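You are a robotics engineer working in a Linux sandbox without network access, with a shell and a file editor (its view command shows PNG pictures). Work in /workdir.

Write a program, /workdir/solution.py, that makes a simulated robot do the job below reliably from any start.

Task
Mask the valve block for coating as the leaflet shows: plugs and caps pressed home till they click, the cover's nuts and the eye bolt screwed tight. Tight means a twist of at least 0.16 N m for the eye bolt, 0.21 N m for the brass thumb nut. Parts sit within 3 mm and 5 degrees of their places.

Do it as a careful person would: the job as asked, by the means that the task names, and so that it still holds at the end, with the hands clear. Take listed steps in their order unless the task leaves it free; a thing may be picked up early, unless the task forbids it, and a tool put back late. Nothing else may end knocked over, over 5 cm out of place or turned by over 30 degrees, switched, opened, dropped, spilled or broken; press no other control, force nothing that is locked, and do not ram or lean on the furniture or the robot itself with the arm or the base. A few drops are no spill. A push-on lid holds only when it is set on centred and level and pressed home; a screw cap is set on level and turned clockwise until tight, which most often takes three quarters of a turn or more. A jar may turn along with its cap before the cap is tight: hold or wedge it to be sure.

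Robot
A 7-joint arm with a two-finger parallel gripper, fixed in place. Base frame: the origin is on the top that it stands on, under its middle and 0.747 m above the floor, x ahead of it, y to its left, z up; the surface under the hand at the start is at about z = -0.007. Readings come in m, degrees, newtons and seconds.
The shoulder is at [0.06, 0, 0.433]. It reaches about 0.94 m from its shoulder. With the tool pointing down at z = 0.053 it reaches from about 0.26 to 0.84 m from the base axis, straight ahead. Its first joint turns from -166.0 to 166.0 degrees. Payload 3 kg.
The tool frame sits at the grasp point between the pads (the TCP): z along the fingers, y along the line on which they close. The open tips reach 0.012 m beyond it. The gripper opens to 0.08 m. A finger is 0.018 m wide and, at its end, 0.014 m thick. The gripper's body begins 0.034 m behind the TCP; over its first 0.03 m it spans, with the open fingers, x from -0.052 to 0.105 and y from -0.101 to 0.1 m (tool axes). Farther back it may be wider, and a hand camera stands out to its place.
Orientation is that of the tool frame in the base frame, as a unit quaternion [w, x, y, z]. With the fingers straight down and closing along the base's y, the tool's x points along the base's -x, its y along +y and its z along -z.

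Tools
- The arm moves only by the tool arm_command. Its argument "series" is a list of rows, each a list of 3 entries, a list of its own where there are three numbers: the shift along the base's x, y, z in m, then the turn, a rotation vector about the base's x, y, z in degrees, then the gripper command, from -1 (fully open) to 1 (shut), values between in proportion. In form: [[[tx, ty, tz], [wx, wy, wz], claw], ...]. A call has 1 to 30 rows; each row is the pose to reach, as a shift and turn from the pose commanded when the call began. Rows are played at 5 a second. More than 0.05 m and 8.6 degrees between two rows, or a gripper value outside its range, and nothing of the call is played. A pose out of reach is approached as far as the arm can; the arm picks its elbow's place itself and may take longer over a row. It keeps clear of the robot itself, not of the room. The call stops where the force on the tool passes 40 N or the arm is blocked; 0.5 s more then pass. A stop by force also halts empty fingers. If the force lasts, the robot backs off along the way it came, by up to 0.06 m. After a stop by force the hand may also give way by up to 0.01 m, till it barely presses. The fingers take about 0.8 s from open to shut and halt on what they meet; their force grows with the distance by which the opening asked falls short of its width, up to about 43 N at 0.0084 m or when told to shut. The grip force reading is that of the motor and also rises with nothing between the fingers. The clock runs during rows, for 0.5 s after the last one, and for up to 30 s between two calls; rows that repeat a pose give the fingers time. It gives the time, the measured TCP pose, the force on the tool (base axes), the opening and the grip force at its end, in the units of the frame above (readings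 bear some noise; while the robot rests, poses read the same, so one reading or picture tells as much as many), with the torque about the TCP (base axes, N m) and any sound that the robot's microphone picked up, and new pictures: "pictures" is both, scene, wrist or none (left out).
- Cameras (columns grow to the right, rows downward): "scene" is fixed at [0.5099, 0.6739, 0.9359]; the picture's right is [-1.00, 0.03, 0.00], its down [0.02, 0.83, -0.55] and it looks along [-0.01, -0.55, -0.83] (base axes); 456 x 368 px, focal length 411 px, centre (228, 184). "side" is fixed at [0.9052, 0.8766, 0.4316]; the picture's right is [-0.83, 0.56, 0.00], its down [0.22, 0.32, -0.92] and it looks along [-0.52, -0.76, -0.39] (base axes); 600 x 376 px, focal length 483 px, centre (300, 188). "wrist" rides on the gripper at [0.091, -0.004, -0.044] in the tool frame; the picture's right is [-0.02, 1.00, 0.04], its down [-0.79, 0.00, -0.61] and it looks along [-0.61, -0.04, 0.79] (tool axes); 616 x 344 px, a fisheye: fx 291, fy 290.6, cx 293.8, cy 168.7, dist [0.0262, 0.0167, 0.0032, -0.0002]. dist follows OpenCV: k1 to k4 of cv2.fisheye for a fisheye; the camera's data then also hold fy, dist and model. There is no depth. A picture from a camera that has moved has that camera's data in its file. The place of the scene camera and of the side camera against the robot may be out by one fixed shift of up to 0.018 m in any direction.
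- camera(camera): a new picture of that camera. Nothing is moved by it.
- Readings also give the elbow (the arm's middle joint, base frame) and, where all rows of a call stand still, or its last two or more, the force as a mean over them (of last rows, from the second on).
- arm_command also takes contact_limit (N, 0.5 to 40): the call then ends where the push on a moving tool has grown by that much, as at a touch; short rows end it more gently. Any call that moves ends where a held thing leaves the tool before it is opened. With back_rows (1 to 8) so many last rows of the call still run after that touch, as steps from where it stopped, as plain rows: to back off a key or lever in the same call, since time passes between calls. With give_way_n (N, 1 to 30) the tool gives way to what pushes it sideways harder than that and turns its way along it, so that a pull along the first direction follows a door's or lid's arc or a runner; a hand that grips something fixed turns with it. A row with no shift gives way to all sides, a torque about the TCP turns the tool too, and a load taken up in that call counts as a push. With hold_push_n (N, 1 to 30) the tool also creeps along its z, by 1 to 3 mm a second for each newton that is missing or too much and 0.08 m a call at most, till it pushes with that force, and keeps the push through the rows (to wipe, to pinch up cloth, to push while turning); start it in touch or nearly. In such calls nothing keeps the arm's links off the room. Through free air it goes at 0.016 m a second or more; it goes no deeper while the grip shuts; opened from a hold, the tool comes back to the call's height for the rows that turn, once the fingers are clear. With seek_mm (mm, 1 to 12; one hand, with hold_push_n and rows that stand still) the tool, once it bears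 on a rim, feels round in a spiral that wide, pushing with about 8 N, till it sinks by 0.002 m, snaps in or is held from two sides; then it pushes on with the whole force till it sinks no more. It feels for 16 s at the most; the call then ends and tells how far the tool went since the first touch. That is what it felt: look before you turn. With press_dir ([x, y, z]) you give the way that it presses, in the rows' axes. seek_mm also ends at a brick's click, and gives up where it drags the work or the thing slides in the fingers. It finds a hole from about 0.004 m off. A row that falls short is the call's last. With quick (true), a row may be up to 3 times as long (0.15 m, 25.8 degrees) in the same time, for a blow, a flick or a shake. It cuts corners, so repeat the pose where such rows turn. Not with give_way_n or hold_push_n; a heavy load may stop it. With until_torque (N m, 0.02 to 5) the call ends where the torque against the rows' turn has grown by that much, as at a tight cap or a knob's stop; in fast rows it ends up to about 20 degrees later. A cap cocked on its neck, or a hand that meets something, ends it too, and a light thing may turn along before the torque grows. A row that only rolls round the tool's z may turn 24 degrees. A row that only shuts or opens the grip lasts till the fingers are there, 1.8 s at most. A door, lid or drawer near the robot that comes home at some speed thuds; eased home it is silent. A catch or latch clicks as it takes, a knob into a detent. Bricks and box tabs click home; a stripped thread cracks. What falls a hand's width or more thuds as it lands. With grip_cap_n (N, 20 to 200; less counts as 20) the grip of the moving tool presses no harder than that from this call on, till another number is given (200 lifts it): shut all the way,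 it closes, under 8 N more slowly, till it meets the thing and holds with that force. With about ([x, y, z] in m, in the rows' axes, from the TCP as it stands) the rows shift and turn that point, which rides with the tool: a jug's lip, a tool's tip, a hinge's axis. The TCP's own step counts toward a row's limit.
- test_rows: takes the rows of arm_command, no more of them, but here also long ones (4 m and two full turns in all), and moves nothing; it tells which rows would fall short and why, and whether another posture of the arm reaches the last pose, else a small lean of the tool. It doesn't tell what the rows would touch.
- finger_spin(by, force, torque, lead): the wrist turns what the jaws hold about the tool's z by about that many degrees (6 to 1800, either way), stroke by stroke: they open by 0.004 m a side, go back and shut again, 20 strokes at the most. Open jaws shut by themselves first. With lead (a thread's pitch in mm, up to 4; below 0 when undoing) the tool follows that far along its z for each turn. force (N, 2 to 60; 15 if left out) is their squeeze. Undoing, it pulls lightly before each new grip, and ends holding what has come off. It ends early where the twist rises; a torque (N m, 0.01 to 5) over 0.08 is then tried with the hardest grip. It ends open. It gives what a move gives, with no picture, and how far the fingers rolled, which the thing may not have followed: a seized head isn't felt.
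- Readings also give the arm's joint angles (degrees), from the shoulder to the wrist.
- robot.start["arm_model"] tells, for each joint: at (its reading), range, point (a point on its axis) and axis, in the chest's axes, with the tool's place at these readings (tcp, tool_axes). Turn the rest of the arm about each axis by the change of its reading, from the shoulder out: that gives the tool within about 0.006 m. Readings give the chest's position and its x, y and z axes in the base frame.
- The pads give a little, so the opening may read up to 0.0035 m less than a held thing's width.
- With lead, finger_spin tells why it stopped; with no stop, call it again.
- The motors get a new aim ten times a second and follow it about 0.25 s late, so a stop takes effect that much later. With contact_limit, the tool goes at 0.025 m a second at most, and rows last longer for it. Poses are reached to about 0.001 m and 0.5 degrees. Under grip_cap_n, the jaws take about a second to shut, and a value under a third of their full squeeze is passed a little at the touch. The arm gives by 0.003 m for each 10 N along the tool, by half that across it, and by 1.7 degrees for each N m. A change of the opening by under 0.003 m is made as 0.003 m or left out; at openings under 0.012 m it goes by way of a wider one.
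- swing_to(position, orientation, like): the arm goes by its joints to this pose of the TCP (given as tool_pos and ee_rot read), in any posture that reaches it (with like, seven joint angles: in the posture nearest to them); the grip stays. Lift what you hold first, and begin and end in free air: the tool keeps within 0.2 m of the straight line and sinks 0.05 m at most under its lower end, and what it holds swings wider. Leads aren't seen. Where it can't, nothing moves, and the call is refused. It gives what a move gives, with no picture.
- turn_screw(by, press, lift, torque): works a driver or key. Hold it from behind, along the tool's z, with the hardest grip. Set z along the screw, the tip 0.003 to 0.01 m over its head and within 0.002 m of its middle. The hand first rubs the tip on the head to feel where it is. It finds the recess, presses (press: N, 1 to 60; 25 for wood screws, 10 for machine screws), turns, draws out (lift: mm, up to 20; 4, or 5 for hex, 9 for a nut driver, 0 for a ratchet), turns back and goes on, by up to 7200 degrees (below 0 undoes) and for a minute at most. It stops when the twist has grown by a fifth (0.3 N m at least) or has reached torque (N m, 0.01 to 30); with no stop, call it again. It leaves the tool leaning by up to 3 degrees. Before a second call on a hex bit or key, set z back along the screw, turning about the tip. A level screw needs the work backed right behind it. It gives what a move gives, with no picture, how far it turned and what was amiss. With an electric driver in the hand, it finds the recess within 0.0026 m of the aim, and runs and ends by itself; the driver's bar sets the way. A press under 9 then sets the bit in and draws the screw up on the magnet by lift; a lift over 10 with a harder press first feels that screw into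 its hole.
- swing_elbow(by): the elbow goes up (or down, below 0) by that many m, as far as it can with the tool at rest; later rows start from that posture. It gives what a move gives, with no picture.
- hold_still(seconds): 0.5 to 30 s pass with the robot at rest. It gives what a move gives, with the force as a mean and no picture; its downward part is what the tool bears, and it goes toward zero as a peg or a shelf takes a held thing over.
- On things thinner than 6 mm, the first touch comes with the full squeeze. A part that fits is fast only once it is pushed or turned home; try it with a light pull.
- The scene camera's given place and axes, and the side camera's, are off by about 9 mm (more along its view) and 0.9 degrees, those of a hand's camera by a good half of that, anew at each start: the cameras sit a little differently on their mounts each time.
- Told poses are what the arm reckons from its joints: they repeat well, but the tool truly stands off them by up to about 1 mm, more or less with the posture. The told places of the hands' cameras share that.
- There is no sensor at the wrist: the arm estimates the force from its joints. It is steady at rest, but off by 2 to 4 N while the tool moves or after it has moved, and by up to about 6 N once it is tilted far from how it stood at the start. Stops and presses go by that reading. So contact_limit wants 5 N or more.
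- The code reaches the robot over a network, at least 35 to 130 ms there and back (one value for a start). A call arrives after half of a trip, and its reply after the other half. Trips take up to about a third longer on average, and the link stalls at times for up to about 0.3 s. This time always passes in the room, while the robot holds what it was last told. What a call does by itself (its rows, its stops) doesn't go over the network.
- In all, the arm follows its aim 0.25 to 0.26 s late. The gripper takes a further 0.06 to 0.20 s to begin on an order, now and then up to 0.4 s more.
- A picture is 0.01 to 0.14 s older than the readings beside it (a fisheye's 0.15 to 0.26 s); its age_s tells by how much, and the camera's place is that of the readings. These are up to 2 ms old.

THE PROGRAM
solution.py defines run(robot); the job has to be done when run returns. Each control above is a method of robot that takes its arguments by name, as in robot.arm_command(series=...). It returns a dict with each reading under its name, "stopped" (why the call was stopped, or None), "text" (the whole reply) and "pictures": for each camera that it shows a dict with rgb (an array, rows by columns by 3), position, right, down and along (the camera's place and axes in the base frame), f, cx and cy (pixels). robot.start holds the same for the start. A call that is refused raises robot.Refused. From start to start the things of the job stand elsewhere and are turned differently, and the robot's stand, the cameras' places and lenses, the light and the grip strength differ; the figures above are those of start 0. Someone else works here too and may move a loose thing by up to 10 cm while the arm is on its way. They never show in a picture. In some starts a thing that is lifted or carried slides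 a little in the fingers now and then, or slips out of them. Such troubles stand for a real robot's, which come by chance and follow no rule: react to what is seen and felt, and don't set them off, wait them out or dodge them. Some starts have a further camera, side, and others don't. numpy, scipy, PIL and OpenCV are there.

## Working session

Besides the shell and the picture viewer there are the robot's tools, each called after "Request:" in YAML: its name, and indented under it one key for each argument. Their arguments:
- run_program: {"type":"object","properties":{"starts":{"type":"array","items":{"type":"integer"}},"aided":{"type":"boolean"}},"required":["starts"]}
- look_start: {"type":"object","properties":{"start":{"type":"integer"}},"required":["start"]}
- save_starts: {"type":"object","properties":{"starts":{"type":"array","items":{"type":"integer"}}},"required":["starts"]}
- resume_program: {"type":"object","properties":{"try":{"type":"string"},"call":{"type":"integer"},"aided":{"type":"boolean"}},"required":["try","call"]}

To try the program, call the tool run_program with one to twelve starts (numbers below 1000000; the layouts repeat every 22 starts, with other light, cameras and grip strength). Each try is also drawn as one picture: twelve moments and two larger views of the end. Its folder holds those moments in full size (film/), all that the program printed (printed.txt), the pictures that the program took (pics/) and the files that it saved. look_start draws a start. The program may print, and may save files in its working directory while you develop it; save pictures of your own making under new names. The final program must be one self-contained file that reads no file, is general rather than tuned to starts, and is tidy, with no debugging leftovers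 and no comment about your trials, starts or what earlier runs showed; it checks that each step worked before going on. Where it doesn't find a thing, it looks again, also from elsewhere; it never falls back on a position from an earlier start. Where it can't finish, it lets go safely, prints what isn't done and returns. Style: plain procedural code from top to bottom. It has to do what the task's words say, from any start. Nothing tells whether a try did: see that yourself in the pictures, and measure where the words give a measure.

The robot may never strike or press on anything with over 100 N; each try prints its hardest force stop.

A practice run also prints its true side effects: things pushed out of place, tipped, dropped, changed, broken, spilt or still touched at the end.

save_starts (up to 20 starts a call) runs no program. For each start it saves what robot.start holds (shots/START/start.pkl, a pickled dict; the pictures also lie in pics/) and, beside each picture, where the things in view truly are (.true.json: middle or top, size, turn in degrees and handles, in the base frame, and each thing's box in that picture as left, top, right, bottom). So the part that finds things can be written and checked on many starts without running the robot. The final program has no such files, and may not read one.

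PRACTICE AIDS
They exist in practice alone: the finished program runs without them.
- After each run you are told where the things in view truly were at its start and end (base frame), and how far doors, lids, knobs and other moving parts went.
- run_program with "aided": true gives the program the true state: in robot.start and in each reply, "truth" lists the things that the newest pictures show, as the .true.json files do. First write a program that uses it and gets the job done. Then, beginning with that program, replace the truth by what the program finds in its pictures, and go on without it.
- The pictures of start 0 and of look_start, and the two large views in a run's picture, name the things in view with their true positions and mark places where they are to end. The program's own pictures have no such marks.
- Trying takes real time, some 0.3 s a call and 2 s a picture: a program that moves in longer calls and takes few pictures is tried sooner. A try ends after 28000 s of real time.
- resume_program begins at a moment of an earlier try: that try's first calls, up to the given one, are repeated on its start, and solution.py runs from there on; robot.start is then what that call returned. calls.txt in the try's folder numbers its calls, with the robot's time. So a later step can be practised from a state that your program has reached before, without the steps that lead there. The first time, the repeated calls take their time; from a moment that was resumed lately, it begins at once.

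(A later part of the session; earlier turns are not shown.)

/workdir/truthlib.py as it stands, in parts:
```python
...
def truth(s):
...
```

```bash
cd /workdir && cat src/g_around.py src/h_parts.py src/i_fit.py
```

```text
# ---------------------------------------------------------------- the leaflet and the parts' holder

LEAFLET = np.array([0.40, 0.295])
LEAFLET_SLOPE = 55
HOLDER = np.array([0.164, 0.091, 0.021])


def polish(score, start, steps, rounds=200):
    """The values near `start` with the highest score, and that score."""
    start, steps = np.array(start, float), np.array(steps, float)
    simplex = np.vstack([np.zeros(len(start)), np.eye(len(start))])
    fit = minimize(lambda p: -score(start + p * steps), simplex[0], method='Nelder-Mead',
                   options=dict(initial_simplex=simplex, maxfev=rounds, xatol=0.03, fatol=np.inf))
    return start + fit.x * steps, -fit.fun


def find_leaflet(job, views):
    """The leaflet as a light, sloping card on the darker bench: (score, the space that it takes)."""
    maps = [np.dstack([blurred(cv2.dilate(view.log[..., 1:].mean(-1), np.ones((3, 3))), 1.5) * view.free,
                       view.free]) for view in views]
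    edge = [(x, 0, 0, -1) for x in np.linspace(-0.46, 0.46, 8)]
    edge += [(x, y, 2 * x, 0) for x in (-0.5, 0.5) for y in (0.06, 0.17, 0.3, 0.5)]
    edge = np.array(edge)

    def contrast(x, y, yaw, size, band):
        flat = edge[:, :2] * LEAFLET * size + np.array([-band, band])[:, None, None] * edge[:, 2:]
        points = flat @ (turn('z', yaw) @ turn('x', LEAFLET_SLOPE))[:, :2].T
        points = points + np.stack([x, y, 0 * x + job.bench], -1)[..., None, None, :]
        total, count = 0, 0.5
        for view, image in zip(views, maps):
            light, free = np.moveaxis(sample(image, project(view, points)), -1, 0)
            seen = free.min(-2) > 0.99
            total = total + seen * np.tanh((light[..., 0, :] - light[..., 1, :]) / 0.7)
            count = count + seen
        sides = (total / count).reshape(np.shape(x) + (4, 4)).mean(-1)
        return (sides.mean(-1) + sides.min(-1)) / 2

    x, y, _ = level_grid(to_base(job.block, (0, 0.15, 0)), 0.4, 0.02).reshape(-1, 3).T
    trials = [(bearing(job.block[:, 0]) + yaw, size) for yaw in range(-72, 73, 6) for size in (0.98, 1.07, 1.16)]
    scores = np.array([contrast(x, y, yaw, size, 0.02) for yaw, size in trials])
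    k, i = np.unravel_index(scores.argmax(), scores.shape)
    found = [x[i], y[i], *trials[k]]
    for band in (0.016, 0.008):
        found, score = polish(lambda p: contrast(*p, band), found, [0.008, 0.008, 2, 0.03])
    width, height = LEAFLET * found[3]
    face = pose(turn('z', found[2]) @ turn('x', LEAFLET_SLOPE), (found[0], found[1], job.bench))
    return score, box(face, (-width / 2, 0, -0.12), (width / 2, height, 0))


def hidden_by(view, solids, grow):
    return outline_mask(view, [box_skin(solid, 0.05) for solid in solids
                               if angle_between(view.T[:3, 2], solid.T[:3, 3] - view.T[:3, 3]) < 85], grow)


def edge_slopes(view, grid, free):
    """How the picture's colour changes over a level grid: the products xx, xy, yy and a weight."""
    pixels = project(view, grid)
    log, weight = from_above(view, grid)
    log = blurred(log + 1.5 * tint(log), 0.7)
    gy, gx = np.gradient(log, axis=(0, 1))
    weight = np.sqrt(weight) * grown(sample(free, pixels) > 0.99, -2)
    return (gx * gx).mean(-1), (gx * gy).mean(-1), (gy * gy).mean(-1), weight


def find_holder(job, views):
    """The wooden holder, on any of its faces, by the four edges of its top: (score, its box)."""
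    step, yaws = 0.003, np.arange(0, 180, 3)
    frees = [view.free * ~hidden_by(view, [block_body(job), job.leaflet, STAND[0]], 2) for view in views]
    best = (0, None)
    for order in ((0, 1, 2), (0, 2, 1), (1, 2, 0)):
        long, wide, high = job.size * HOLDER[list(order)]
        grid = level_grid(np.r_[to_base(job.block, (0.12, 0, 0))[:2], job.bench + high], 0.45, step)
        slopes = [edge_slopes(view, grid, free) for view, free in zip(views, frees)]
        weights = sum(slope[3] for slope in slopes) + 0.5
        edges = {}
        for yaw in yaws:
            c, s = np.float32(turn('z', yaw)[:2, 0])
            edges[yaw] = 0.1 / weights
            for xx, xy, yy, weight in slopes:
                across = c * c * xx + 2 * c * s * xy + s * s * yy
                edges[yaw] += weight / weights * across / (across + 8 * (xx + yy - across) + 0.025 ** 2)
        along = np.linspace(-0.44, 0.44, 12)[:, None]
        for yaw in yaws:
            x, y, _ = turn('z', yaw).T
            sides = [pattern_sum(edges[yaw], end * long * x + along[::2] * wide * y, step) for end in (-0.5, 0.5)]
            sides += [pattern_sum(edges[(yaw + 90) % 180], end * wide * y + along * long * x, step)
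                      for end in (-0.5, 0.5)]
            score = (sides[0] * sides[1]) ** 0.2 * (sides[2] * sides[3]) ** 0.3
            if score.max() > best[0]:
                top = pose(turn('z', yaw), grid.reshape(-1, 3)[score.argmax()])
                best = (score.max(), box(top, (-long / 2, -wide / 2, -high), (long / 2, wide / 2, 0)))
    return best


# ---------------------------------------------------------------- the parts

def lathe(*rings):
    """A convex round piece from its rings, each as radius and height in mm."""
    return np.vstack([circle(radius, 24) + UP * height for radius, height in rings]) / 1000


def plug(colour, tip, stem, flange, lying):
    pieces = [lathe((tip, 0), (stem - 0.4, 3), (stem, 12)), lathe((flange, 12), (flange, 15)),
              lathe((5.5, 15), (5.5, 33))]
    return Record(colour=colour, pieces=pieces, tilts=lying + (0, 180))


def ring_pieces(radius, thickness, height):
    section = circle(thickness, 10) + [radius, 0, 0]
    return [(np.vstack([section @ turn('y', a), section @ turn('y', a + 20)]) + UP * height) / 1000
            for a in range(0, 360, 20)]


# A part's frame has z along its axis as fitted, from its lowest point. It can rest at the given
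# tilts of that axis from the upright; it then leans about its x.
KINDS = {
    'red': plug('red', 6.5, 9.3, 12.5, (90, 111, 72)),
    'blue': plug('blue', 4.2, 6.5, 9.5, (102.5, 72)),
    'green': plug('green', 2.2, 4.4, 7.5, (96, 72)),
    'cap': Record(colour='yellow', tilts=(90, 0, 180), pieces=[lathe((7.7, 0), (7.7, 23.3), (6, 25))]),
    'nut': Record(colour='yellow', tilts=(0, 90), pieces=[lathe((12.3, 0), (12.3, 17))]),
    'eye bolt': Record(colour='grey', tilts=(101,), pieces=[
        lathe((3.4, 0), (3.4, 12)), lathe((9.5, 12), (9.5, 16)), *ring_pieces(12.3, 4.2, 32.5)]),
    'cover': Record(colour='grey', tilts=(0,),
                    pieces=[box_skin(box(pose(), (-0.022, -0.05, 0), (0.022, 0.05, 0.013)), 0.02)]),
}
HUES = {'red': (1.0, -0.2), 'blue': (-0.42, 0.47), 'green': (-0.54, -0.47), 'yellow': (0.28, -1.08),
        'grey': (0.04, 0.01)}
# The areas in square mm that the parts may show to a camera. From afar, a nut passes for a cap.
AREAS = {'red': (280, 1400), 'blue': (120, 900), 'green': (110, 900), 'cap': (130, 1300),
         'eye bolt': (300, 1600), 'cover': (2200, 6500)}
SURROUND = np.vstack([circle(0.06), circle(0.08)])


def shape(job, kind):
    return [job.size * piece for piece in KINDS[kind].pieces]


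def height_of(job, kind):
    return np.vstack(shape(job, kind))[:, 2].max()


def part_boxes(job, part):
    if part.T is None:
        reach = 0.056 if part.kind == 'cover' else 0.028 if part.kind == 'eye bolt' else 0.017
        return [box(pose(at=part.at), (-reach, -reach, -0.01), (reach, reach, 0.018))]
    pieces = shape(job, part.kind)
    pieces = pieces[:2] + [np.vstack(pieces[2:])] if len(pieces) > 3 else pieces
    return [box(part.T, piece.min(0), piece.max(0)) for piece in pieces]


def hue_of(log):
    """Red and blue against green."""
    return log[..., ::2] - log[..., 1:2]


def colour_share(job, hue, colour, ground):
    """About 1 where a hue is that colour's, and 0 or less where it is the ground's or another part's."""
    own = np.array(job.hues[colour])
    others = [ground] + [other for name, other in job.hues.items() if name != colour]
    return np.min([(hue - other) @ (own - other) / length(own - other) ** 2 for other in others], 0)


def learn_ground(job, views):
    """The hues of the bench and of the block in this light."""
    rim = to_base(job.block, circle(1, 60) * [0.19, 0.12, 0] - UP * BLOCK[2])
    top = to_base(job.block, circle(1, 30) * [0.06, 0.05, 0])
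    for name, points in (('bench', rim), ('grey', top)):
        seen = [hue_of(sample(view.log, project(view, points)))[sample(view.free, project(view, points)) > 0.99]
                for view in views]
        job.hues[name] = np.median(np.vstack(seen), 0)


def floor_under(job, point):
    """The height of the face that a thing at this point would lie on."""
    for solid in (block_body(job), job.holder):
        if solid and np.all(np.abs(to_local(solid.T, point)[:2]) < solid.half[:2]):
            return solid.T[2, 3] + solid.half[2]
    return job.bench


def spot_parts(job, view, free):
    """Patches of the parts' colours and sizes in a view: (kind, middle, hue)."""
    hue, found = hue_of(view.log), []
    masks = {colour: colour_share(job, hue, colour, job.hues['bench']) > 0.5 for colour in HUES}
    coloured = masks['red'] | masks['blue'] | masks['green'] | masks['yellow']
    masks['grey'] = grown(grown(masks['grey'] & ~grown(coloured, 2), 2), -2)
    on_block = hidden_by(view, [block_body(job), *block_fittings(job)], 2)
    ground = (length(hue - job.hues['bench']) < 0.17) | on_block | hidden_by(view, [job.holder], 2)
    inner = grown(np.pad(free[1:-1, 1:-1], 1), -1)
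    for colour, mask in masks.items():
        mask = mask & free & ~on_block if colour == 'grey' else mask & free
        count, labels, stats, middles = cv2.connectedComponentsWithStats(mask.astype(np.uint8))
        cut = np.bincount(labels[~inner], minlength=count)
        compact = length(stats[:, 2:4]) ** 2 < 9 * stats[:, 4]
        for i in np.flatnonzero((stats[:, 4] > 20) & (cut < 4) & compact):
            for level in (job.block[2, 3], job.holder.T[2, 3] + job.holder.half[2], job.bench):
                at = on_level(view, middles[i], level + 0.01)
                if floor_under(job, at) >= level - 1e-6:
                    break
            area = stats[i, 4] * (1000 * length(view.T[:3, 3] - at) / view.focal[0] / job.size) ** 2
            kinds = [kind for kind, (least, most) in AREAS.items()
                     if KINDS[kind].colour == colour and least < area < most]
            if kinds and well_seen(view, at):
                around = sample(np.float32(np.dstack([ground & free, free])), project(view, at + SURROUND))
                if around[:, 0].sum() > 0.6 * around[:, 1].sum():
                    found.append((kinds[0], at, np.median(hue[labels == i], 0)))
    return found


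def well_seen(view, point):
    sight = view.T[:3, 3] - point
    return length(sight) < 0.72 and angle_between(sight, UP) < 58 and length(point[:2]) < 1.02


def update_parts(job, view):
    """Notes where a view shows loose parts, and forgets those that it shows to be gone."""
    fitted = [solid for part in job.parts if part.seat or part is job.held for solid in part_boxes(job, part)]
    free = (view.free > 0.5) & ~hidden_by(view, [job.leaflet, *STAND[:3]] + [padded(b, 0.002) for b in fitted], 3)
    unseen = [part for part in job.parts if not part.seat and part is not job.held]
    for kind, at, hue in spot_parts(job, view, free):
        alike = [part for part in unseen if length((part.at - at)[:2]) < 0.022
                 and (part.kind == kind or (part.kind, kind) == ('nut', 'cap'))]
        if alike:
            part = min(alike, key=lambda other: length(other.at - at))
            unseen = [other for other in unseen if other is not part]
            if part.T is None or length((part.at - at)[:2]) > 0.012:
                part.at, part.T = (part.at + at) / 2, None
            part.trust = min(part.trust + 1, 4)
        else:
            job.parts.append(Record(kind=kind, at=at, T=None, hue=hue, trust=1, seat=None, failures=0))
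    screens = [block_body(job), job.holder]
    for part in unseen:
        reach = 0.06 if part.kind == 'cover' else 0.03
        whole = sample(np.float32(free), project(view, part.at + circle(reach, 12))).min() > 0.99
        if whole and well_seen(view, part.at) and in_sight(view.T[:3, 3], part.at, screens):
            part.trust -= 1
    job.parts = [part for part in job.parts if part.trust > 0]


# ---------------------------------------------------------------- a part's pose from its outline

def close_up(view, middle, reach, half=110):
    """The part of a view around a point, as a camera without distortion would take it."""
    sight = middle - view.T[:3, 3]
    crop = Record(T=pose(turn_onto(view.T[:3, 2], sight) @ view.T[:3, :3], view.T[:3, 3]), fisheye=None,
                  focal=np.full(2, half * length(sight) / reach), centre=np.full(2, half - 0.5))
    pixels = np.stack(np.meshgrid(np.arange(2 * half), np.arange(2 * half)), -1)
    source = project(view, view.T[:3, 3] + rays(crop, pixels))
    crop.rgb, crop.log = sample(view.rgb, source), sample(view.log, source)
    crop.free = sample(view.free, source) > 0.99
    return crop


def part_crop(job, view, kind, middle):
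    """A close-up with a vote for each pixel: 1 where it shows such a part, -1 where it does not."""
    colour = KINDS[kind].colour
    crop = close_up(view, middle, {'cover': 0.085, 'eye bolt': 0.045}.get(kind, 0.033))
    hue = hue_of(crop.log)
    if crop.free.mean() < 0.1:
        share = np.zeros(crop.free.shape)
    elif colour == 'grey':
        share = grey_share(job, crop, kind)
    else:
        share = colour_share(job, hue, colour, job.hues['bench'])
        share /= np.clip(np.percentile(share[crop.free], 97), 0.8, 2)
    crop.votes = np.float32(np.clip((share - 0.42) * 6, -1, 1) * crop.free)
    return crop


def grey_share(job, crop, kind):
    """How much each pixel differs from the ground around it, towards grey or, for metal, in light."""
    hue, light = hue_of(crop.log), crop.log.mean(-1)
    ground = np.median(hue[crop.free], 0)
    share = colour_share(job, hue, 'grey', ground)
    share /= np.clip(np.percentile(share[crop.free], 97 if kind == 'eye bolt' else 92), 0.6, 2)
    if kind == 'eye bolt':
        share += 0.5 * np.clip(light - np.median(light[crop.free]), -1, 0.6)
    return share


def silhouette(crop, pieces, T):
    local = to_local(crop.T, to_base(T, np.vstack(pieces)))
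    pixels = np.round(16 * (crop.centre + crop.focal * local[:, :2] / local[:, 2:])).astype(np.int32)
    mask = np.zeros(crop.free.shape, np.uint8)
    for corners in np.split(pixels, np.cumsum([len(piece) for piece in pieces])[:-1]):
        cv2.fillConvexPoly(mask, cv2.convexHull(corners), 1, shift=4)
    return mask


def overlap(crops, pieces, T):
    """How well the outline at a pose agrees with the votes, from 0 to 1."""
    common, joint = 0, 1.0
    for crop in crops:
        mask = silhouette(crop, pieces, T)
        yes, no = np.array(cv2.mean(crop.split_votes, mask)[:2]) * cv2.countNonZero(mask)
        common, joint = common + yes, joint + crop.all_for + no
    return common / joint


def keep_patch(crop, middle):
    """Drops the votes for all but the large patch nearest to a point; gives that patch's middle pixel."""
    count, labels, stats, middles = cv2.connectedComponentsWithStats(np.uint8(grown(crop.votes > 0, 3)))
    away = length(middles - project(crop, middle))
    best = np.argmax(np.r_[0.1, stats[1:, 4] / (1 + (away[1:] / 40) ** 2)])
    crop.votes[(labels != best) & (crop.votes > 0)] = 0
    crop.split_votes = np.dstack([np.maximum(crop.votes, 0), np.maximum(-crop.votes, 0)])
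    crop.all_for = crop.split_votes[..., 0].sum()
    return middles[best]


def resting_pose(job, kind, x, y, yaw, tilt, floor):
    """The pose of a part that rests on a floor with its middle over x, y."""
    R = turn('z', yaw) @ turn('x', tilt)
    middle = R[:, 2] * height_of(job, kind) / 2
    return pose(R, (x - middle[0], y - middle[1], floor - (np.vstack(shape(job, kind)) @ R[2]).min()))


def middle_of(job, kind, T):
    return to_base(T, UP * height_of(job, kind) / 2)


def fit_resting(job, views, kind, near):
    """The ways in which a part may rest near a point, the likeliest first: a list of (overlap, pose)."""
    pieces, floor = shape(job, kind), floor_under(job, near)
    crops = [part_crop(job, view, kind, near) for view in views]
    pixels = [keep_patch(crop, near) for crop in crops]
    seen = on_level(crops[0], pixels[0], floor + 0.009)
    starts = []
    for tilt in KINDS[kind].tilts:
        span = 180 if kind == 'cover' else 360 if tilt % 180 else 1
        trials = []
        for yaw in range(0, span, 10):
            T = resting_pose(job, kind, seen[0], seen[1], yaw, tilt, floor)
            rows, columns = np.nonzero(silhouette(crops[0], pieces, T))
            if len(rows):
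                x, y, _ = 2 * seen - on_level(crops[0], [columns.mean(), rows.mean()], seen[2])
                trials.append((overlap(crops, pieces, resting_pose(job, kind, x, y, yaw, tilt, floor)), x, y, yaw, tilt))
        trials.sort(reverse=True)
        starts += trials[:1] + [trial for trial in trials if abs(wrapped(trial[3] - trials[0][3])) > 120][:1]
    fits = []
    for _, x, y, yaw, tilt in sorted(starts, reverse=True)[:4]:
        found, score = polish(lambda p: overlap(crops, pieces, resting_pose(job, kind, *p, tilt, floor)),
                              [x, y, yaw], [0.001, 0.001, 5], 90)
        fits.append((score, resting_pose(job, kind, *found, tilt, floor)))
    return sorted(fits, key=lambda fit: -fit[0]) or [(0, None)]
```

```bash
cd /workdir && cat src/j_survey.py src/k_grasp.py dev_tail.py m3.py m4.py L.sh build.sh devlib.py; ls runs
```

```text
# ---------------------------------------------------------------- getting to know the bench

def new_job(robot):
    start = robot.start
    job = Record(robot=robot, limits=np.array(start['arm_model']['range'], float), claw=-1.0,
                 camera_fix=pose(), calibrated=False, bench=-0.005, size=1.0, hues=dict(HUES),
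                 block=None, leaflet=None, holder=None, parts=[], filled=set(), held=None, in_hand=None)
    take_readings(job, start)
    job.mount = inverse(job.tool) @ make_view(start['pictures']['wrist']).told
    scene = make_view(start['pictures']['scene'])
    job.middle = turn('z', bearing(on_level(scene, scene.centre, job.bench))) @ [0.45, 0, job.bench]
    job.room = ConvexHull([(-0.08, 0), (-0.08, 0.09), (0.06, 0), (0.06, 0.09)])
    extend_room(job, [circle(0.1) + job.middle, circle(0.05) + job.tool[:3, 3]])
    return job


def locate_block(job):
    """Looks over the bench from high up until the block is seen."""
    best = 0.35
    for side, far in ((0, 1), (25, 1.1), (-25, 1.1), (0, 1.4), (55, 1), (-55, 1)):
        spot = turn('z', side) @ job.middle * [far, far, 1]
        score, block, size = find_block(look_at(job, spot, 0.48), spot + UP * BLOCK[2], 0.42)
        if score > best:
            best, job.block, job.size = score, block, size
        if best > 0.7:
            break
    if job.block is None:
        raise Trouble('the valve block is not to be seen')
    job.middle = to_base(job.block, (0, -0.08, 0))
    extend_room(job, to_base(job.block, circle(1) * [0.22, 0.2, 0] + [0, -0.08, 0]))


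def overview(job, x, y, side=(0, 0, 1), distance=0.46):
    """A look from high up at a place on the bench, given in the block's frame."""
    spot = to_base(job.block, (x, y, -BLOCK[2]))
    spot[:2] *= max(1, 0.33 / length(spot[:2]))
    return look_at(job, spot, distance, job.block[:3, :3] @ side)


def measure_block(job, views):
    """Looks closely at the block from several sides, to fix its place and the camera's seat."""
    views = list(views)
    facing = bearing(job.block[:3, 3])
    for turned, side in ((75, (0, 0, 1)), (60, (0.4, 0.5, 1)), (0, (0.7, 0, 1)), (0, (-0.4, 0, 1)),
                         (-60, (0.4, -0.5, 1)), (-75, (0, 0, 1))):
        view = look_at(job, to_base(job.block, (0.03, 0, 0)), 0.19, turn('z', facing) @ side, facing + turned)
        view.holes = sight_holes(job, view, 0.008)
        views.append(view)
        calibrate(job, views)
    for view in views:
        view.holes = sight_holes(job, view, 0.002)
    if calibrate(job, views) > 0.6 or sum(len(view.holes) for view in views[-6:]) < 20:
        raise Trouble('the holes of the block do not fit its pattern')
    job.calibrated = True
    return views


def survey(job):
    """Finds the block, the leaflet, the holder and the parts."""
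    locate_block(job)
    views = [overview(job, *place) for place in (
        (-0.3, -0.08), (-0.12, 0.12, (0, -0.35, 1)), (0, -0.12), (0.12, 0.12, (0, -0.35, 1)),
        (0.33, 0.03), (0.25, -0.15))]
    for view in views:
        score, block, _ = find_block(view, job.block[:3, 3], 0.2)
        same = score > 0.3 and length((block - job.block)[:3, 3]) < 0.04
        view.holes = sight_holes(job, view, 0.008, block) if same else np.zeros((0, 5))
    calibrate(job, views)
    for x in (-0.25, 0.25, 0):
        score, leaflet = find_leaflet(job, views)
        if score > 0.33:
            break
        views.append(overview(job, x, 0.2, (0, -0.5, 1), 0.55))
    else:
        raise Trouble('the leaflet is not to be seen')
    job.leaflet = leaflet
    for place in ((0.25, -0.05, (-0.3, -0.3, 1)), (0, -0.2), (-0.25, -0.1)):
        score, job.holder = find_holder(job, views)
        if score > 0.45:
            break
        views.append(overview(job, *place))
    views = measure_block(job, views)
    job.holder = find_holder(job, views[:-6])[1]
    learn_ground(job, views)
    for view in views:
        blank_hand(view, job.mount @ job.camera_fix, FULL_OPENING, 8)
        update_parts(job, view)
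    extend_room(job, [part.at for part in job.parts if part.trust > 1])
    return views


# ---------------------------------------------------------------- choosing grasps

def grip_width(job, kind):
    return job.size * {'cap': 0.0154, 'nut': 0.026, 'eye bolt': 0.034, 'cover': 0.044}.get(kind, 0.011)


def grasp(job, kind, slant, spin=0, flip=0):
    """The tool's pose in a part's frame: the fingers come in at `slant` to its axis and close across it.
    Without `flip` (0 or 180), the camera is on the side of the part's lower end."""
    R = turn('z', spin - 90) @ turn('y', 180 - slant) @ turn('z', flip)
    ahead = TIP * np.cos(np.radians(slant)) + 0.009 * np.sin(np.radians(slant))
    height = {'cap': job.size * 0.005 + ahead, 'nut': 0.004 + ahead, 'cover': 0.003 + ahead,
              'eye bolt': job.size * 0.0325 + 0.002}.get(kind, job.size * 0.015 + 0.001 + ahead)
    return pose(R, UP * height)


def off_floor(job, part, T, opening):
    """A grasp, shifted across the part's axis if the fingertips would meet the face that it lies on."""
    short = floor_under(job, part.at) + 0.001 - to_base(T, finger_skin(opening))[:, 2].min()
    way = part.T[:3, 1] if part.T[2, 1] > 0.8 else UP
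    return shifted(T, way * max(short, 0) / way[2])


def crowding(gap):
    """The cost of a narrow gap around the hand."""
    return np.inf if gap < 0.0008 else 0.002 / gap


def cheapest(job, poses, costs, opening, solids):
    """Of the poses, the one with most room for the hand and ease for the arm: (index, posture, cost) or None."""
    poses = np.array(poses)
    costs = np.zeros(len(poses)) + costs
    within_reach = np.unique(postures(job, poses)[0])
    for i in within_reach:
        costs[i] += crowding(hand_clearance(job, poses[i], opening, solids))
    usable = within_reach[np.isfinite(costs[within_reach])]
    found = best_posture(job, poses[usable], costs[usable], lambda i, q: (
        nearest_posture(job, shifted(poses[usable[i]], UP * HOVER), q) is not None
        and hand_clearance(job, shifted(poses[usable[i]], UP * HOVER), opening, solids) > 0.002))
    return found and (usable[found[0]], found[1], found[2])


HOVER = 0.04


def hover(job, T, q):
    above = shifted(T, UP * HOVER)
    travel(job, above, nearest_posture(job, above, q))



# ---- dev harness
import pickle,time,copy,sys,os
np.set_printoptions(precision=4,suppress=True,linewidth=200)
class Logged:
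    def __init__(s,robot,n=0):
        s.r=robot; s.start=robot.start; s.Refused=robot.Refused; s.n=n; s.f=open('log.txt','w',buffering=1); s.last=None
    def __getattr__(s,name):
        def f(**a):
            b={k:v for k,v in a.items() if k not in('series','position','orientation','like')}
            if 'series' in a: b['rows']=(len(a['series']),np.round(np.array(a['series'][-1][0])*1000,1).tolist(),round(float(length(a['series'][-1][1])),1),round(a['series'][-1][2],2))
            try: r=getattr(s.r,name)(**a)
            except s.Refused as e:
                print('REFUSED',name,b,e,file=s.f); raise
            s.n+=1; s.last=r
            if name=='camera': return r
            extra=[l for l in r['text'].split('\n') if l.split(':')[0] not in('time_s','tool_pos','ee_rot','wrist_force','mean force','wrist_torque','opening','gripper_force','joint angles','elbow','chest position','chest axes')]
            if name=='hold_still' and not extra: return r
            if 'like' in a: b=dict(q=np.round(r['joint angles']).astype(int).tolist(),dq=int(np.abs(np.array(a['like'])-r['joint angles']).max()),err=round(1000*float(length(np.array(a['position'])-r['tool_pos'])),1))
            print(s.n,r['time_s'],name[:5],b,r['tool_pos'],'F',r['wrist_force'],'o',r['opening'],r['gripper_force'],*extra,file=s.f)
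            return r
        return f
def say(job,*a): print('   #',*a,file=job.robot.f)
def checkpoint(job,**more):
    r=job.robot; job.robot=None
    pickle.dump((job,more),open(f'ck_{r.n}.pkl','wb')); job.robot=r; say(job,'checkpoint',r.n)
def restore(robot,path):
    job,more=pickle.load(open('/workdir/runs/'+path,'rb')); job.robot=Logged(robot,int(path.split('_')[-1][:-4])); take_readings(job,robot.start); return job,more
def true_near(job,at):
    r=job.robot.camera(camera='wrist'); T=r.get('truth') or []
    T=T['things'] if isinstance(T,dict) else T
    if T:
        t=min((t for t in T if t['size'][0]<.06),key=lambda t:length(np.array(t['centre'])-at)); say(job,'TRUE',t['name'],t['centre'],'tilt',t.get('tilt'),'blk',(to_local(job.block,t['centre'])*1000).round(1))
def run(robot):
    job=new_job(Logged(robot)); survey(job); checkpoint(job)
    # touch heights
    set_fingers(job,0)
    for at in (to_base(job.block,(-.05,0,0)),np.array([.42,.18,job.bench])):
        T=pose(tool_turn(np.arange(0,360,20.)),at+UP*.04); s=obstacles(job)
        i,q,_=best_posture(job,T,np.zeros(len(T)),lambda i,q:hand_clearance(job,shifted(T[i],-UP*.028),0,[b for b in s if box_distance(b,at)>.002])>.002)
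        travel(job,T[i],q); move(job,pose(T[i][:3,:3],at+UP*.016))
        for k in range(10):
            call(job,'arm_command',series=[[[0,0,-.001],[0,0,0],1]]*3); say(job,round(1000*(job.tool[2,3]-at[2]),2),job.force)
        move(job,T[i])
    checkpoint(job)
def inspect(job,part):
    a=look_at(job,part.at,.15); f=fit_resting(job,[a],part.kind,part.at)
    f=[x for x in f if abs(angle_between(x[1][:3,2],UP)-KINDS[part.kind].tilts[0])<2]; part.T=f[0][1]; part.at=middle_of(job,part.kind,part.T); say(job,'fit',f[0][0],part.at); return a
def plan(job,part,seat):
    w=grip_width(job,part.kind); S=obstacles(job,part); out=[]
    tilt=angle_between(part.T[:3,2],UP)
    for slant in tilt-np.array([52,48,44,40,35]):
        T=off_floor(job,part,part.T@grasp(job,part.kind,slant),w+.016)
        a=cheapest(job,[T],0,w+.016,S)
        if not a: say(job,'no pick',slant); continue
        G=inverse(part.T)@T; P=seat@pose(turn('z',np.arange(0,360,10.)))@G
        b=cheapest(job,P,0,w+.008,S)
        if not b: say(job,'no place',slant); continue
        out.append((a[2]+b[2],slant,T,a[1],b[0]*10,b[1]))
    say(job,[(round(o[0],1),round(o[1]),o[4]) for o in out])
    return min(out,key=lambda o:o[0]) if out else None
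def pick(job,part,slant,T,q):
    w=grip_width(job,part.kind)
    set_fingers(job,w+.016); hover(job,T,q); v=look(job)
    f=[x for x in fit_resting(job,[v],part.kind,part.at) if angle_between(x[1][:3,2],part.T[:3,2])<8]
    say(job,'refit',f[0][0],(f[0][1]-part.T)[:3,3]*1000); part.T=f[0][1]
    T=off_floor(job,part,part.T@grasp(job,part.kind,slant),w+.016)
    move(job,shifted(T,UP*.008)); move(job,T,.004)
    job.in_hand=inverse(job.tool)@part.T; job.in_hand[1,3]=0
    set_fingers(job,0); job.held=part; move(job,shifted(T,UP*.05),.01)
    return look(job)
def run(robot):
    job,_=restore(robot,'013_start0/ck_40.pkl'); job.bench-=.001
    seat=job.block@pose(at=job.size*np.array([.0463,0,-.012]))
    for part in [p for p in job.parts if p.kind=='red']:
        inspect(job,part); pl=plan(job,part,seat)
        if pl: break
    _,slant,T,q,spin,q2=pl
    v=pick(job,part,slant,T,q); true_near(job,job.tool[:3,3]); say(job,'expect',middle_of(job,'red',job.tool@job.in_hand))
    P=seat@pose(turn('z',spin))@inverse(job.in_hand)
    hover(job,P,q2); look(job); move(job,shifted(P,UP*.016)); look(job); true_near(job,job.tool[:3,3]); checkpoint(job,P=P)
    for k in range(12):
        call(job,'arm_command',series=[[[0,0,-.002],[0,0,0],1]]*2); say(job,(1000*(job.tool-P)[:3,3]).round(1),job.force)
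    true_near(job,job.tool[:3,3]); set_fingers(job,.02); move(job,shifted(P,UP*.05)); look(job);true_near(job,P[:3,3])
#!/bin/bash
# last run's log
d=$(ls -dt /workdir/runs/* | head -1); echo $d; grep -v ' swing ' $d/log.txt | cut -c1-${1:-400}
#!/bin/bash
# usage: build.sh files...   -> solution.py
cd /workdir; cat "$@" > solution.py
import glob,pickle,sys,time,os,json
import numpy as np, cv2
from sheet import sheet
from truthlib import truth
np.set_printoptions(precision=4,suppress=True,linewidth=200)
_src=''.join(open(f).read() for f in sorted(glob.glob('/workdir/src/*.py')))
open('/tmp/allsrc.py','w').write(_src)
exec(compile(_src,'/tmp/allsrc.py','exec'))
def rpose(r): return pose(Rotation.from_quat(r['ee_rot'],scalar_first=True).as_matrix(),r['tool_pos'])
def lookout(s):
    st,log=pickle.load(open(glob.glob(f'/workdir/runs/00[5-7]_start{s}/log.pkl')[0],'rb'))
    vs=[]
    for r,p in log:
        v=make_view(p); blank_hand(v,inverse(rpose(r))@v.told,.08,25); vs.append(v)
    return vs
def show(log): return np.clip(np.exp(log)-8,0,255).astype(np.uint8)[...,::-1].copy()
def gray(a,lo,hi): return cv2.cvtColor(np.clip((a-lo)/(hi-lo)*255,0,255).astype(np.uint8),cv2.COLOR_GRAY2BGR)
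def pic(f):
    p=json.load(open(f.replace('.png','.json'))); p['rgb']=cv2.imread(f)[...,::-1]
    for k in('position','right','down','along','dist'):
        if k in p:p[k]=np.array(p[k])
    return make_view(p)
def drawbox(im,v,b,col=(0,255,0)):
    import itertools
    C=np.array(list(itertools.product((-1,1),repeat=3)))
    for a in C:
        for c in C:
            if (a!=c).sum()==1:
                P=to_base(b.T,np.linspace(a,c,8)*b.half); cv2.polylines(im,[np.round(project(v,P)*8).astype(np.int32)],False,col,1,cv2.LINE_AA,3)
def bgr(v): return np.clip(v.rgb,0,255).astype(np.uint8)[...,::-1].copy()
def fat(d):
    v=Record(**d); v.rgb=v.rgb.astype(np.float32); v.log=np.log(cv2.GaussianBlur(v.rgb,(0,0),.6)+8); v.free=v.free.astype(np.float32); return v
def loadrun(d):
    job,views,close=pickle.load(open(d+'/log.pkl','rb'))
    return job,[fat(v) for v in views],[(p,fat(a),fat(b)) for p,a,b in close]
def overlay(j,v,kind,T,at,votes=True):
    c=part_crop(j,v,kind,at); im=bgr(c); im=np.uint8(np.clip(im*min(2.,110/(np.median(im.max(-1))+1)),0,255))
    if votes: cv2.drawContours(im,cv2.findContours(np.uint8(c.votes>0),1,1)[0],-1,(255,0,255),1)
    if T is not None:
        cv2.drawContours(im,cv2.findContours(silhouette(c,shape(j,kind),T),1,1)[0],-1,(255,255,255),1)
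        cv2.circle(im,tuple(project(c,T[:3,3]).astype(int).tolist()),2,(0,255,255),-1)
    return im
NAMES={'red':'red','blu':'blue','gre':'green','yel':'cap','bra':'nut','eye':'eye bolt','fla':'cover'}
def text(im,t,y=14): cv2.putText(im,t,(3,y),0,.45,(255,255,255),1); return im
003_start0
004_start0
005_start1
005_start2
006_start0
006_start10
006_start11
006_start3
006_start4
006_start5
006_start6
006_start7
006_start8
006_start9
007_start12
007_start13
007_start14
007_start15
007_start16
007_start17
007_start18
007_start19
007_start20
007_start21
008_start0
008_start2
009_start31
009_start35
009_start38
009_start42
009_start45
009_start55
010_start42
011_start42
012_start42
013_start0
014_start0
```

View /workdir/start0/pics/000_scene.png

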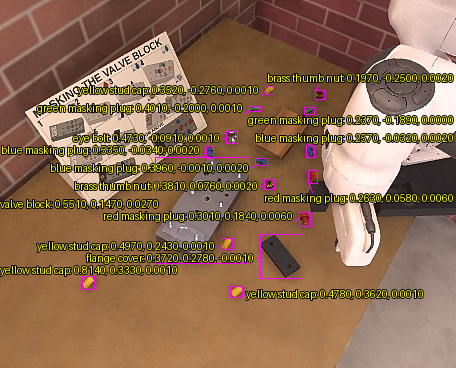

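```bash
cd /workdir && cat truthlib.py sheet.py; python3 -c "
from truthlib import truth
t=truth(0)
for x in (t if isinstance(t,list) else t.items()): print(x)
" | cut -c1-260; ls runs/014_start0 runs/014_start0/pics runs/014_start0/film; ./L.sh 220 | tail -30
```

```text
import json,pickle
def truth(s):
    th={}
    for c in ('scene','wrist','side'):
        try:
            for t in json.load(open(f'/workdir/shots/{s}/pics/000_{c}.true.json'))['things']:
                th[(t['name'],tuple(t['centre']))]=t
        except FileNotFoundError: pass
    return list(th.values())
import cv2, numpy as np, sys
def sheet(files,out,cols=3,scale=1):
    ims=[cv2.imread(f) if isinstance(f,str) else f for f in files]
    ims=[cv2.resize(i,None,fx=scale,fy=scale,interpolation=cv2.INTER_CUBIC) for i in ims]
    h=max(i.shape[0] for i in ims); w=max(i.shape[1] for i in ims)
    rows=(len(ims)+cols-1)//cols
    S=np.zeros((rows*h,cols*w,3),np.uint8)
    for k,i in enumerate(ims):
        S[k//cols*h:k//cols*h+i.shape[0],k%cols*w:k%cols*w+i.shape[1]]=i
    cv2.imwrite(out,S)
if __name__=='__main__':
    sheet(sys.argv[4:],sys.argv[1],int(sys.argv[2]),float(sys.argv[3]))
{'name': 'flange cover', 'centre': [0.372, 0.278, -0.001], 'size': [0.044, 0.1, 0.013], 'yaw': -148.0, 'tilt': 0, 'foot_top_z': [-0.007, 0.006], 'box': [323, 217, 381, 243]}
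{'name': 'red masking plug', 'centre': [0.263, 0.058, 0.006], 'size': [0.025, 0.025, 0.033], 'yaw': -105.0, 'tilt': 90, 'foot_top_z': [-0.007, 0.018], 'box': [321, 173, 331, 183]}
{'name': 'red masking plug', 'centre': [0.301, 0.184, 0.006], 'size': [0.025, 0.025, 0.033], 'yaw': -90.0, 'tilt': 90, 'foot_top_z': [-0.007, 0.018], 'box': [341, 194, 356, 206]}
{'name': 'blue masking plug', 'centre': [0.396, -0.001, 0.002], 'size': [0.019, 0.019, 0.033], 'yaw': -71.0, 'tilt': 102, 'foot_top_z': [-0.013, 0.017], 'box': [258, 180, 272, 188]}
{'name': 'blue masking plug', 'centre': [0.535, -0.034, 0.002], 'size': [0.019, 0.019, 0.033], 'yaw': 147.0, 'tilt': 102, 'foot_top_z': [-0.013, 0.017], 'box': [196, 188, 206, 198]}
{'name': 'blue masking plug', 'centre': [0.257, -0.032, 0.002], 'size': [0.019, 0.019, 0.033], 'yaw': 137.0, 'tilt': 103, 'foot_top_z': [-0.012, 0.016], 'box': [300, 164, 313, 173]}
{'name': 'green masking plug', 'centre': [0.401, -0.2, 0.001], 'size': [0.015, 0.015, 0.033], 'yaw': -160.0, 'tilt': 96, 'foot_top_z': [-0.009, 0.01], 'box': [219, 158, 230, 165]}
{'name': 'green masking plug', 'centre': [0.237, -0.189, 0.0], 'size': [0.015, 0.015, 0.033], 'yaw': -33.0, 'tilt': 96, 'foot_top_z': [-0.01, 0.011]}
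{'name': 'yellow stud cap', 'centre': [0.352, -0.276, 0.001], 'size': [0.015, 0.015, 0.025], 'yaw': -134.0, 'tilt': 90, 'foot_top_z': [-0.007, 0.009], 'box': [224, 146, 232, 154]}
{'name': 'yellow stud cap', 'centre': [0.814, 0.333, 0.001], 'size': [0.015, 0.015, 0.025], 'yaw': 55.0, 'tilt': 90, 'foot_top_z': [-0.007, 0.009], 'box': [112, 323, 129, 344]}
{'name': 'yellow stud cap', 'centre': [0.497, 0.243, 0.001], 'size': [0.015, 0.015, 0.025], 'yaw': 54.0, 'tilt': 90, 'foot_top_z': [-0.007, 0.009], 'box': [281, 233, 290, 247]}
{'name': 'yellow stud cap', 'centre': [0.478, 0.362, 0.001], 'size': [0.015, 0.015, 0.025], 'yaw': 35.0, 'tilt': 90, 'foot_top_z': [-0.007, 0.009], 'box': [328, 258, 341, 274]}
{'name': 'brass thumb nut', 'centre': [0.381, 0.076, 0.002], 'size': [0.027, 0.027, 0.017], 'yaw': 30.0, 'tilt': 0, 'foot_top_z': [-0.007, 0.01], 'box': [283, 188, 295, 199]}
{'name': 'brass thumb nut', 'centre': [0.197, -0.25, 0.002], 'size': [0.027, 0.027, 0.017], 'yaw': 51.0, 'tilt': 0, 'foot_top_z': [-0.007, 0.01], 'box': [275, 139, 285, 147]}
{'name': 'eye bolt', 'centre': [0.473, -0.091, 0.001], 'size': [0.036, 0.019, 0.05], 'yaw': 8.0, 'tilt': 101, 'foot_top_z': [-0.013, 0.015], 'box': [208, 176, 224, 185]}
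{'name': 'valve block', 'centre': [0.551, 0.147, 0.027], 'size': [0.26, 0.119, 0.068], 'yaw': -120.0, 'tilt': 0, 'foot_top_z': [-0.007, 0.062], 'box': [193, 179, 267, 269]}
runs/014_start0:
calls.txt
ck_65.pkl
film
film.png
log.txt
pics
printed.txt
solution.py

runs/014_start0/film:
00_0s.png
01_6s.png
02_18s.png
03_29s.png
04_35s.png
05_41s.png
06_53s.png
07_59s.png
08_64s.png
09_70s.png
10_82s.png
11_86s.png

runs/014_start0/pics:
047_wrist.json
047_wrist.png
052_wrist.json
052_wrist.png
057_wrist.json
057_wrist.png
064_wrist.json
064_wrist.png
065_wrist.json
065_wrist.png
072_wrist.json
072_wrist.png
076_wrist.json
076_wrist.png
077_wrist.json
077_wrist.png
092_wrist.json
092_wrist.png
096_wrist.json
096_wrist.png
097_wrist.json
097_wrist.png
   # TRUE red masking plug [0.527, 0.106, 0.052] tilt 1 blk [46.5 -0.2 20.3]
   # checkpoint 65
66 72.2 arm_c {'rows': (2, [0.0, 0.0, -2.0], 0.0, 1)} [0.5295, 0.1034, 0.0646] F [-2.0, 1.0, -3.3] o 0.0095 42.9 joints allow a turn about the tool's z of: [290.0, -100.0]
   # [-0.2 -0.4 14.3] [-2.   1.  -3.3]
67 73.2 arm_c {'rows': (2, [0.0, 0.0, -2.0], 0.0, 1)} [0.5298, 0.1037, 0.0626] F [-1.8, 0.3, -2.7] o 0.0095 43.1 joints allow a turn about the tool's z of: [290.0, -100.0]
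   # [ 0.1 -0.1 12.3] [-1.8  0.3 -2.7]
68 74.1 arm_c {'rows': (2, [0.0, 0.0, -2.0], 0.0, 1)} [0.5296, 0.1037, 0.0606] F [-1.4, 0.8, -2.4] o 0.0095 42.9 joints allow a turn about the tool's z of: [290.0, -100.0]
   # [-0.1 -0.1 10.3] [-1.4  0.8 -2.4]
69 75.0 arm_c {'rows': (2, [0.0, 0.0, -2.0], 0.0, 1)} [0.5297, 0.1036, 0.0585] F [-0.5, 0.4, -2.3] o 0.0095 42.8 joints allow a turn about the tool's z of: [290.0, -100.0]
   # [ 0.  -0.2  8.2] [-0.5  0.4 -2.3]
70 76.0 arm_c {'rows': (2, [0.0, 0.0, -2.0], 0.0, 1)} [0.5298, 0.1035, 0.0565] F [-1.0, 0.1, -2.6] o 0.0099 43.1 joints allow a turn about the tool's z of: [290.0, -100.0]
   # [ 0.1 -0.3  6.2] [-1.   0.1 -2.6]
71 76.9 arm_c {'rows': (2, [0.0, 0.0, -2.0], 0.0, 1)} [0.5297, 0.104, 0.0542] F [-0.5, 0.5, -2.7] o 0.01 43.2 joints allow a turn about the tool's z of: [290.0, -100.0]
   # [0.  0.2 3.9] [-0.5  0.5 -2.7]
72 77.8 arm_c {'rows': (2, [0.0, 0.0, -2.0], 0.0, 1)} [0.53, 0.104, 0.0527] F [0.0, 1.2, -0.5] o 0.01 43.0 joints allow a turn about the tool's z of: [290.0, -100.0]
   # [0.3 0.2 2.4] [ 0.   1.2 -0.5]
73 78.8 arm_c {'rows': (2, [0.0, 0.0, -2.0], 0.0, 1)} [0.5301, 0.1039, 0.0526] F [-1.6, 1.1, 4.4] o 0.01 43.2 joints allow a turn about the tool's z of: [290.0, -100.0]
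   # [0.4 0.1 2.3] [-1.6  1.1  4.4]
74 79.7 arm_c {'rows': (2, [0.0, 0.0, -2.0], 0.0, 1)} [0.5303, 0.1038, 0.0524] F [-3.9, 0.7, 11.0] o 0.01 42.7 joints allow a turn about the tool's z of: [290.0, -100.0]
   # [0.6 0.  2.1] [-3.9  0.7 11. ]
75 80.7 arm_c {'rows': (2, [0.0, 0.0, -2.0], 0.0, 1)} [0.5299, 0.1036, 0.0513] F [-4.4, 0.8, 13.9] o 0.01 42.9 joints allow a turn about the tool's z of: [290.0, -100.0] heard: snap
   # [ 0.2 -0.2  1. ] [-4.4  0.8 13.9]
76 81.6 arm_c {'rows': (2, [0.0, 0.0, -2.0], 0.0, 1)} [0.5299, 0.1036, 0.0513] F [-7.8, 0.9, 20.0] o 0.01 43.1 joints allow a turn about the tool's z of: [290.0, -100.0]
   # [ 0.2 -0.2  1. ] [-7.8  0.9 20. ]
77 82.5 arm_c {'rows': (2, [0.0, 0.0, -2.0], 0.0, 1)} [0.5298, 0.1034, 0.0508] F [-9.9, 0.2, 25.5] o 0.01 43.0 joints allow a turn about the tool's z of: [290.0, -100.0]
   # [ 0.1 -0.4  0.5] [-9.9  0.2 25.5]
   # TRUE red masking plug [0.528, 0.106, 0.037] tilt 0 blk [46.   0.7  5.3]
79 84.1 arm_c {'rows': (2, [0, 0, 0], 0.0, 0.5)} [0.5298, 0.1034, 0.0506] F [-0.3, 2.1, -2.4] o 0.0201 0.0 joints allow a turn about the tool's z of: [290.0, -100.0]
80 85.3 arm_c {'rows': (3, [-0.1, 0.4, 49.7], 0.5, 0.5)} [0.529, 0.105, 0.0915] F [0.0, 0.3, -2.4] o 0.0201 0.1 joints allow a turn about the tool's z of: [290.0, -100.0]
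   # TRUE red masking plug [0.528, 0.106, 0.037] tilt 0 blk [46.   0.7  5.3]
```

```bash
cd /workdir && python3 sheet.py v/a.png 2 1 runs/014_start0/pics/{052,057,064,096}_wrist.png
```

```text
(no output)
```

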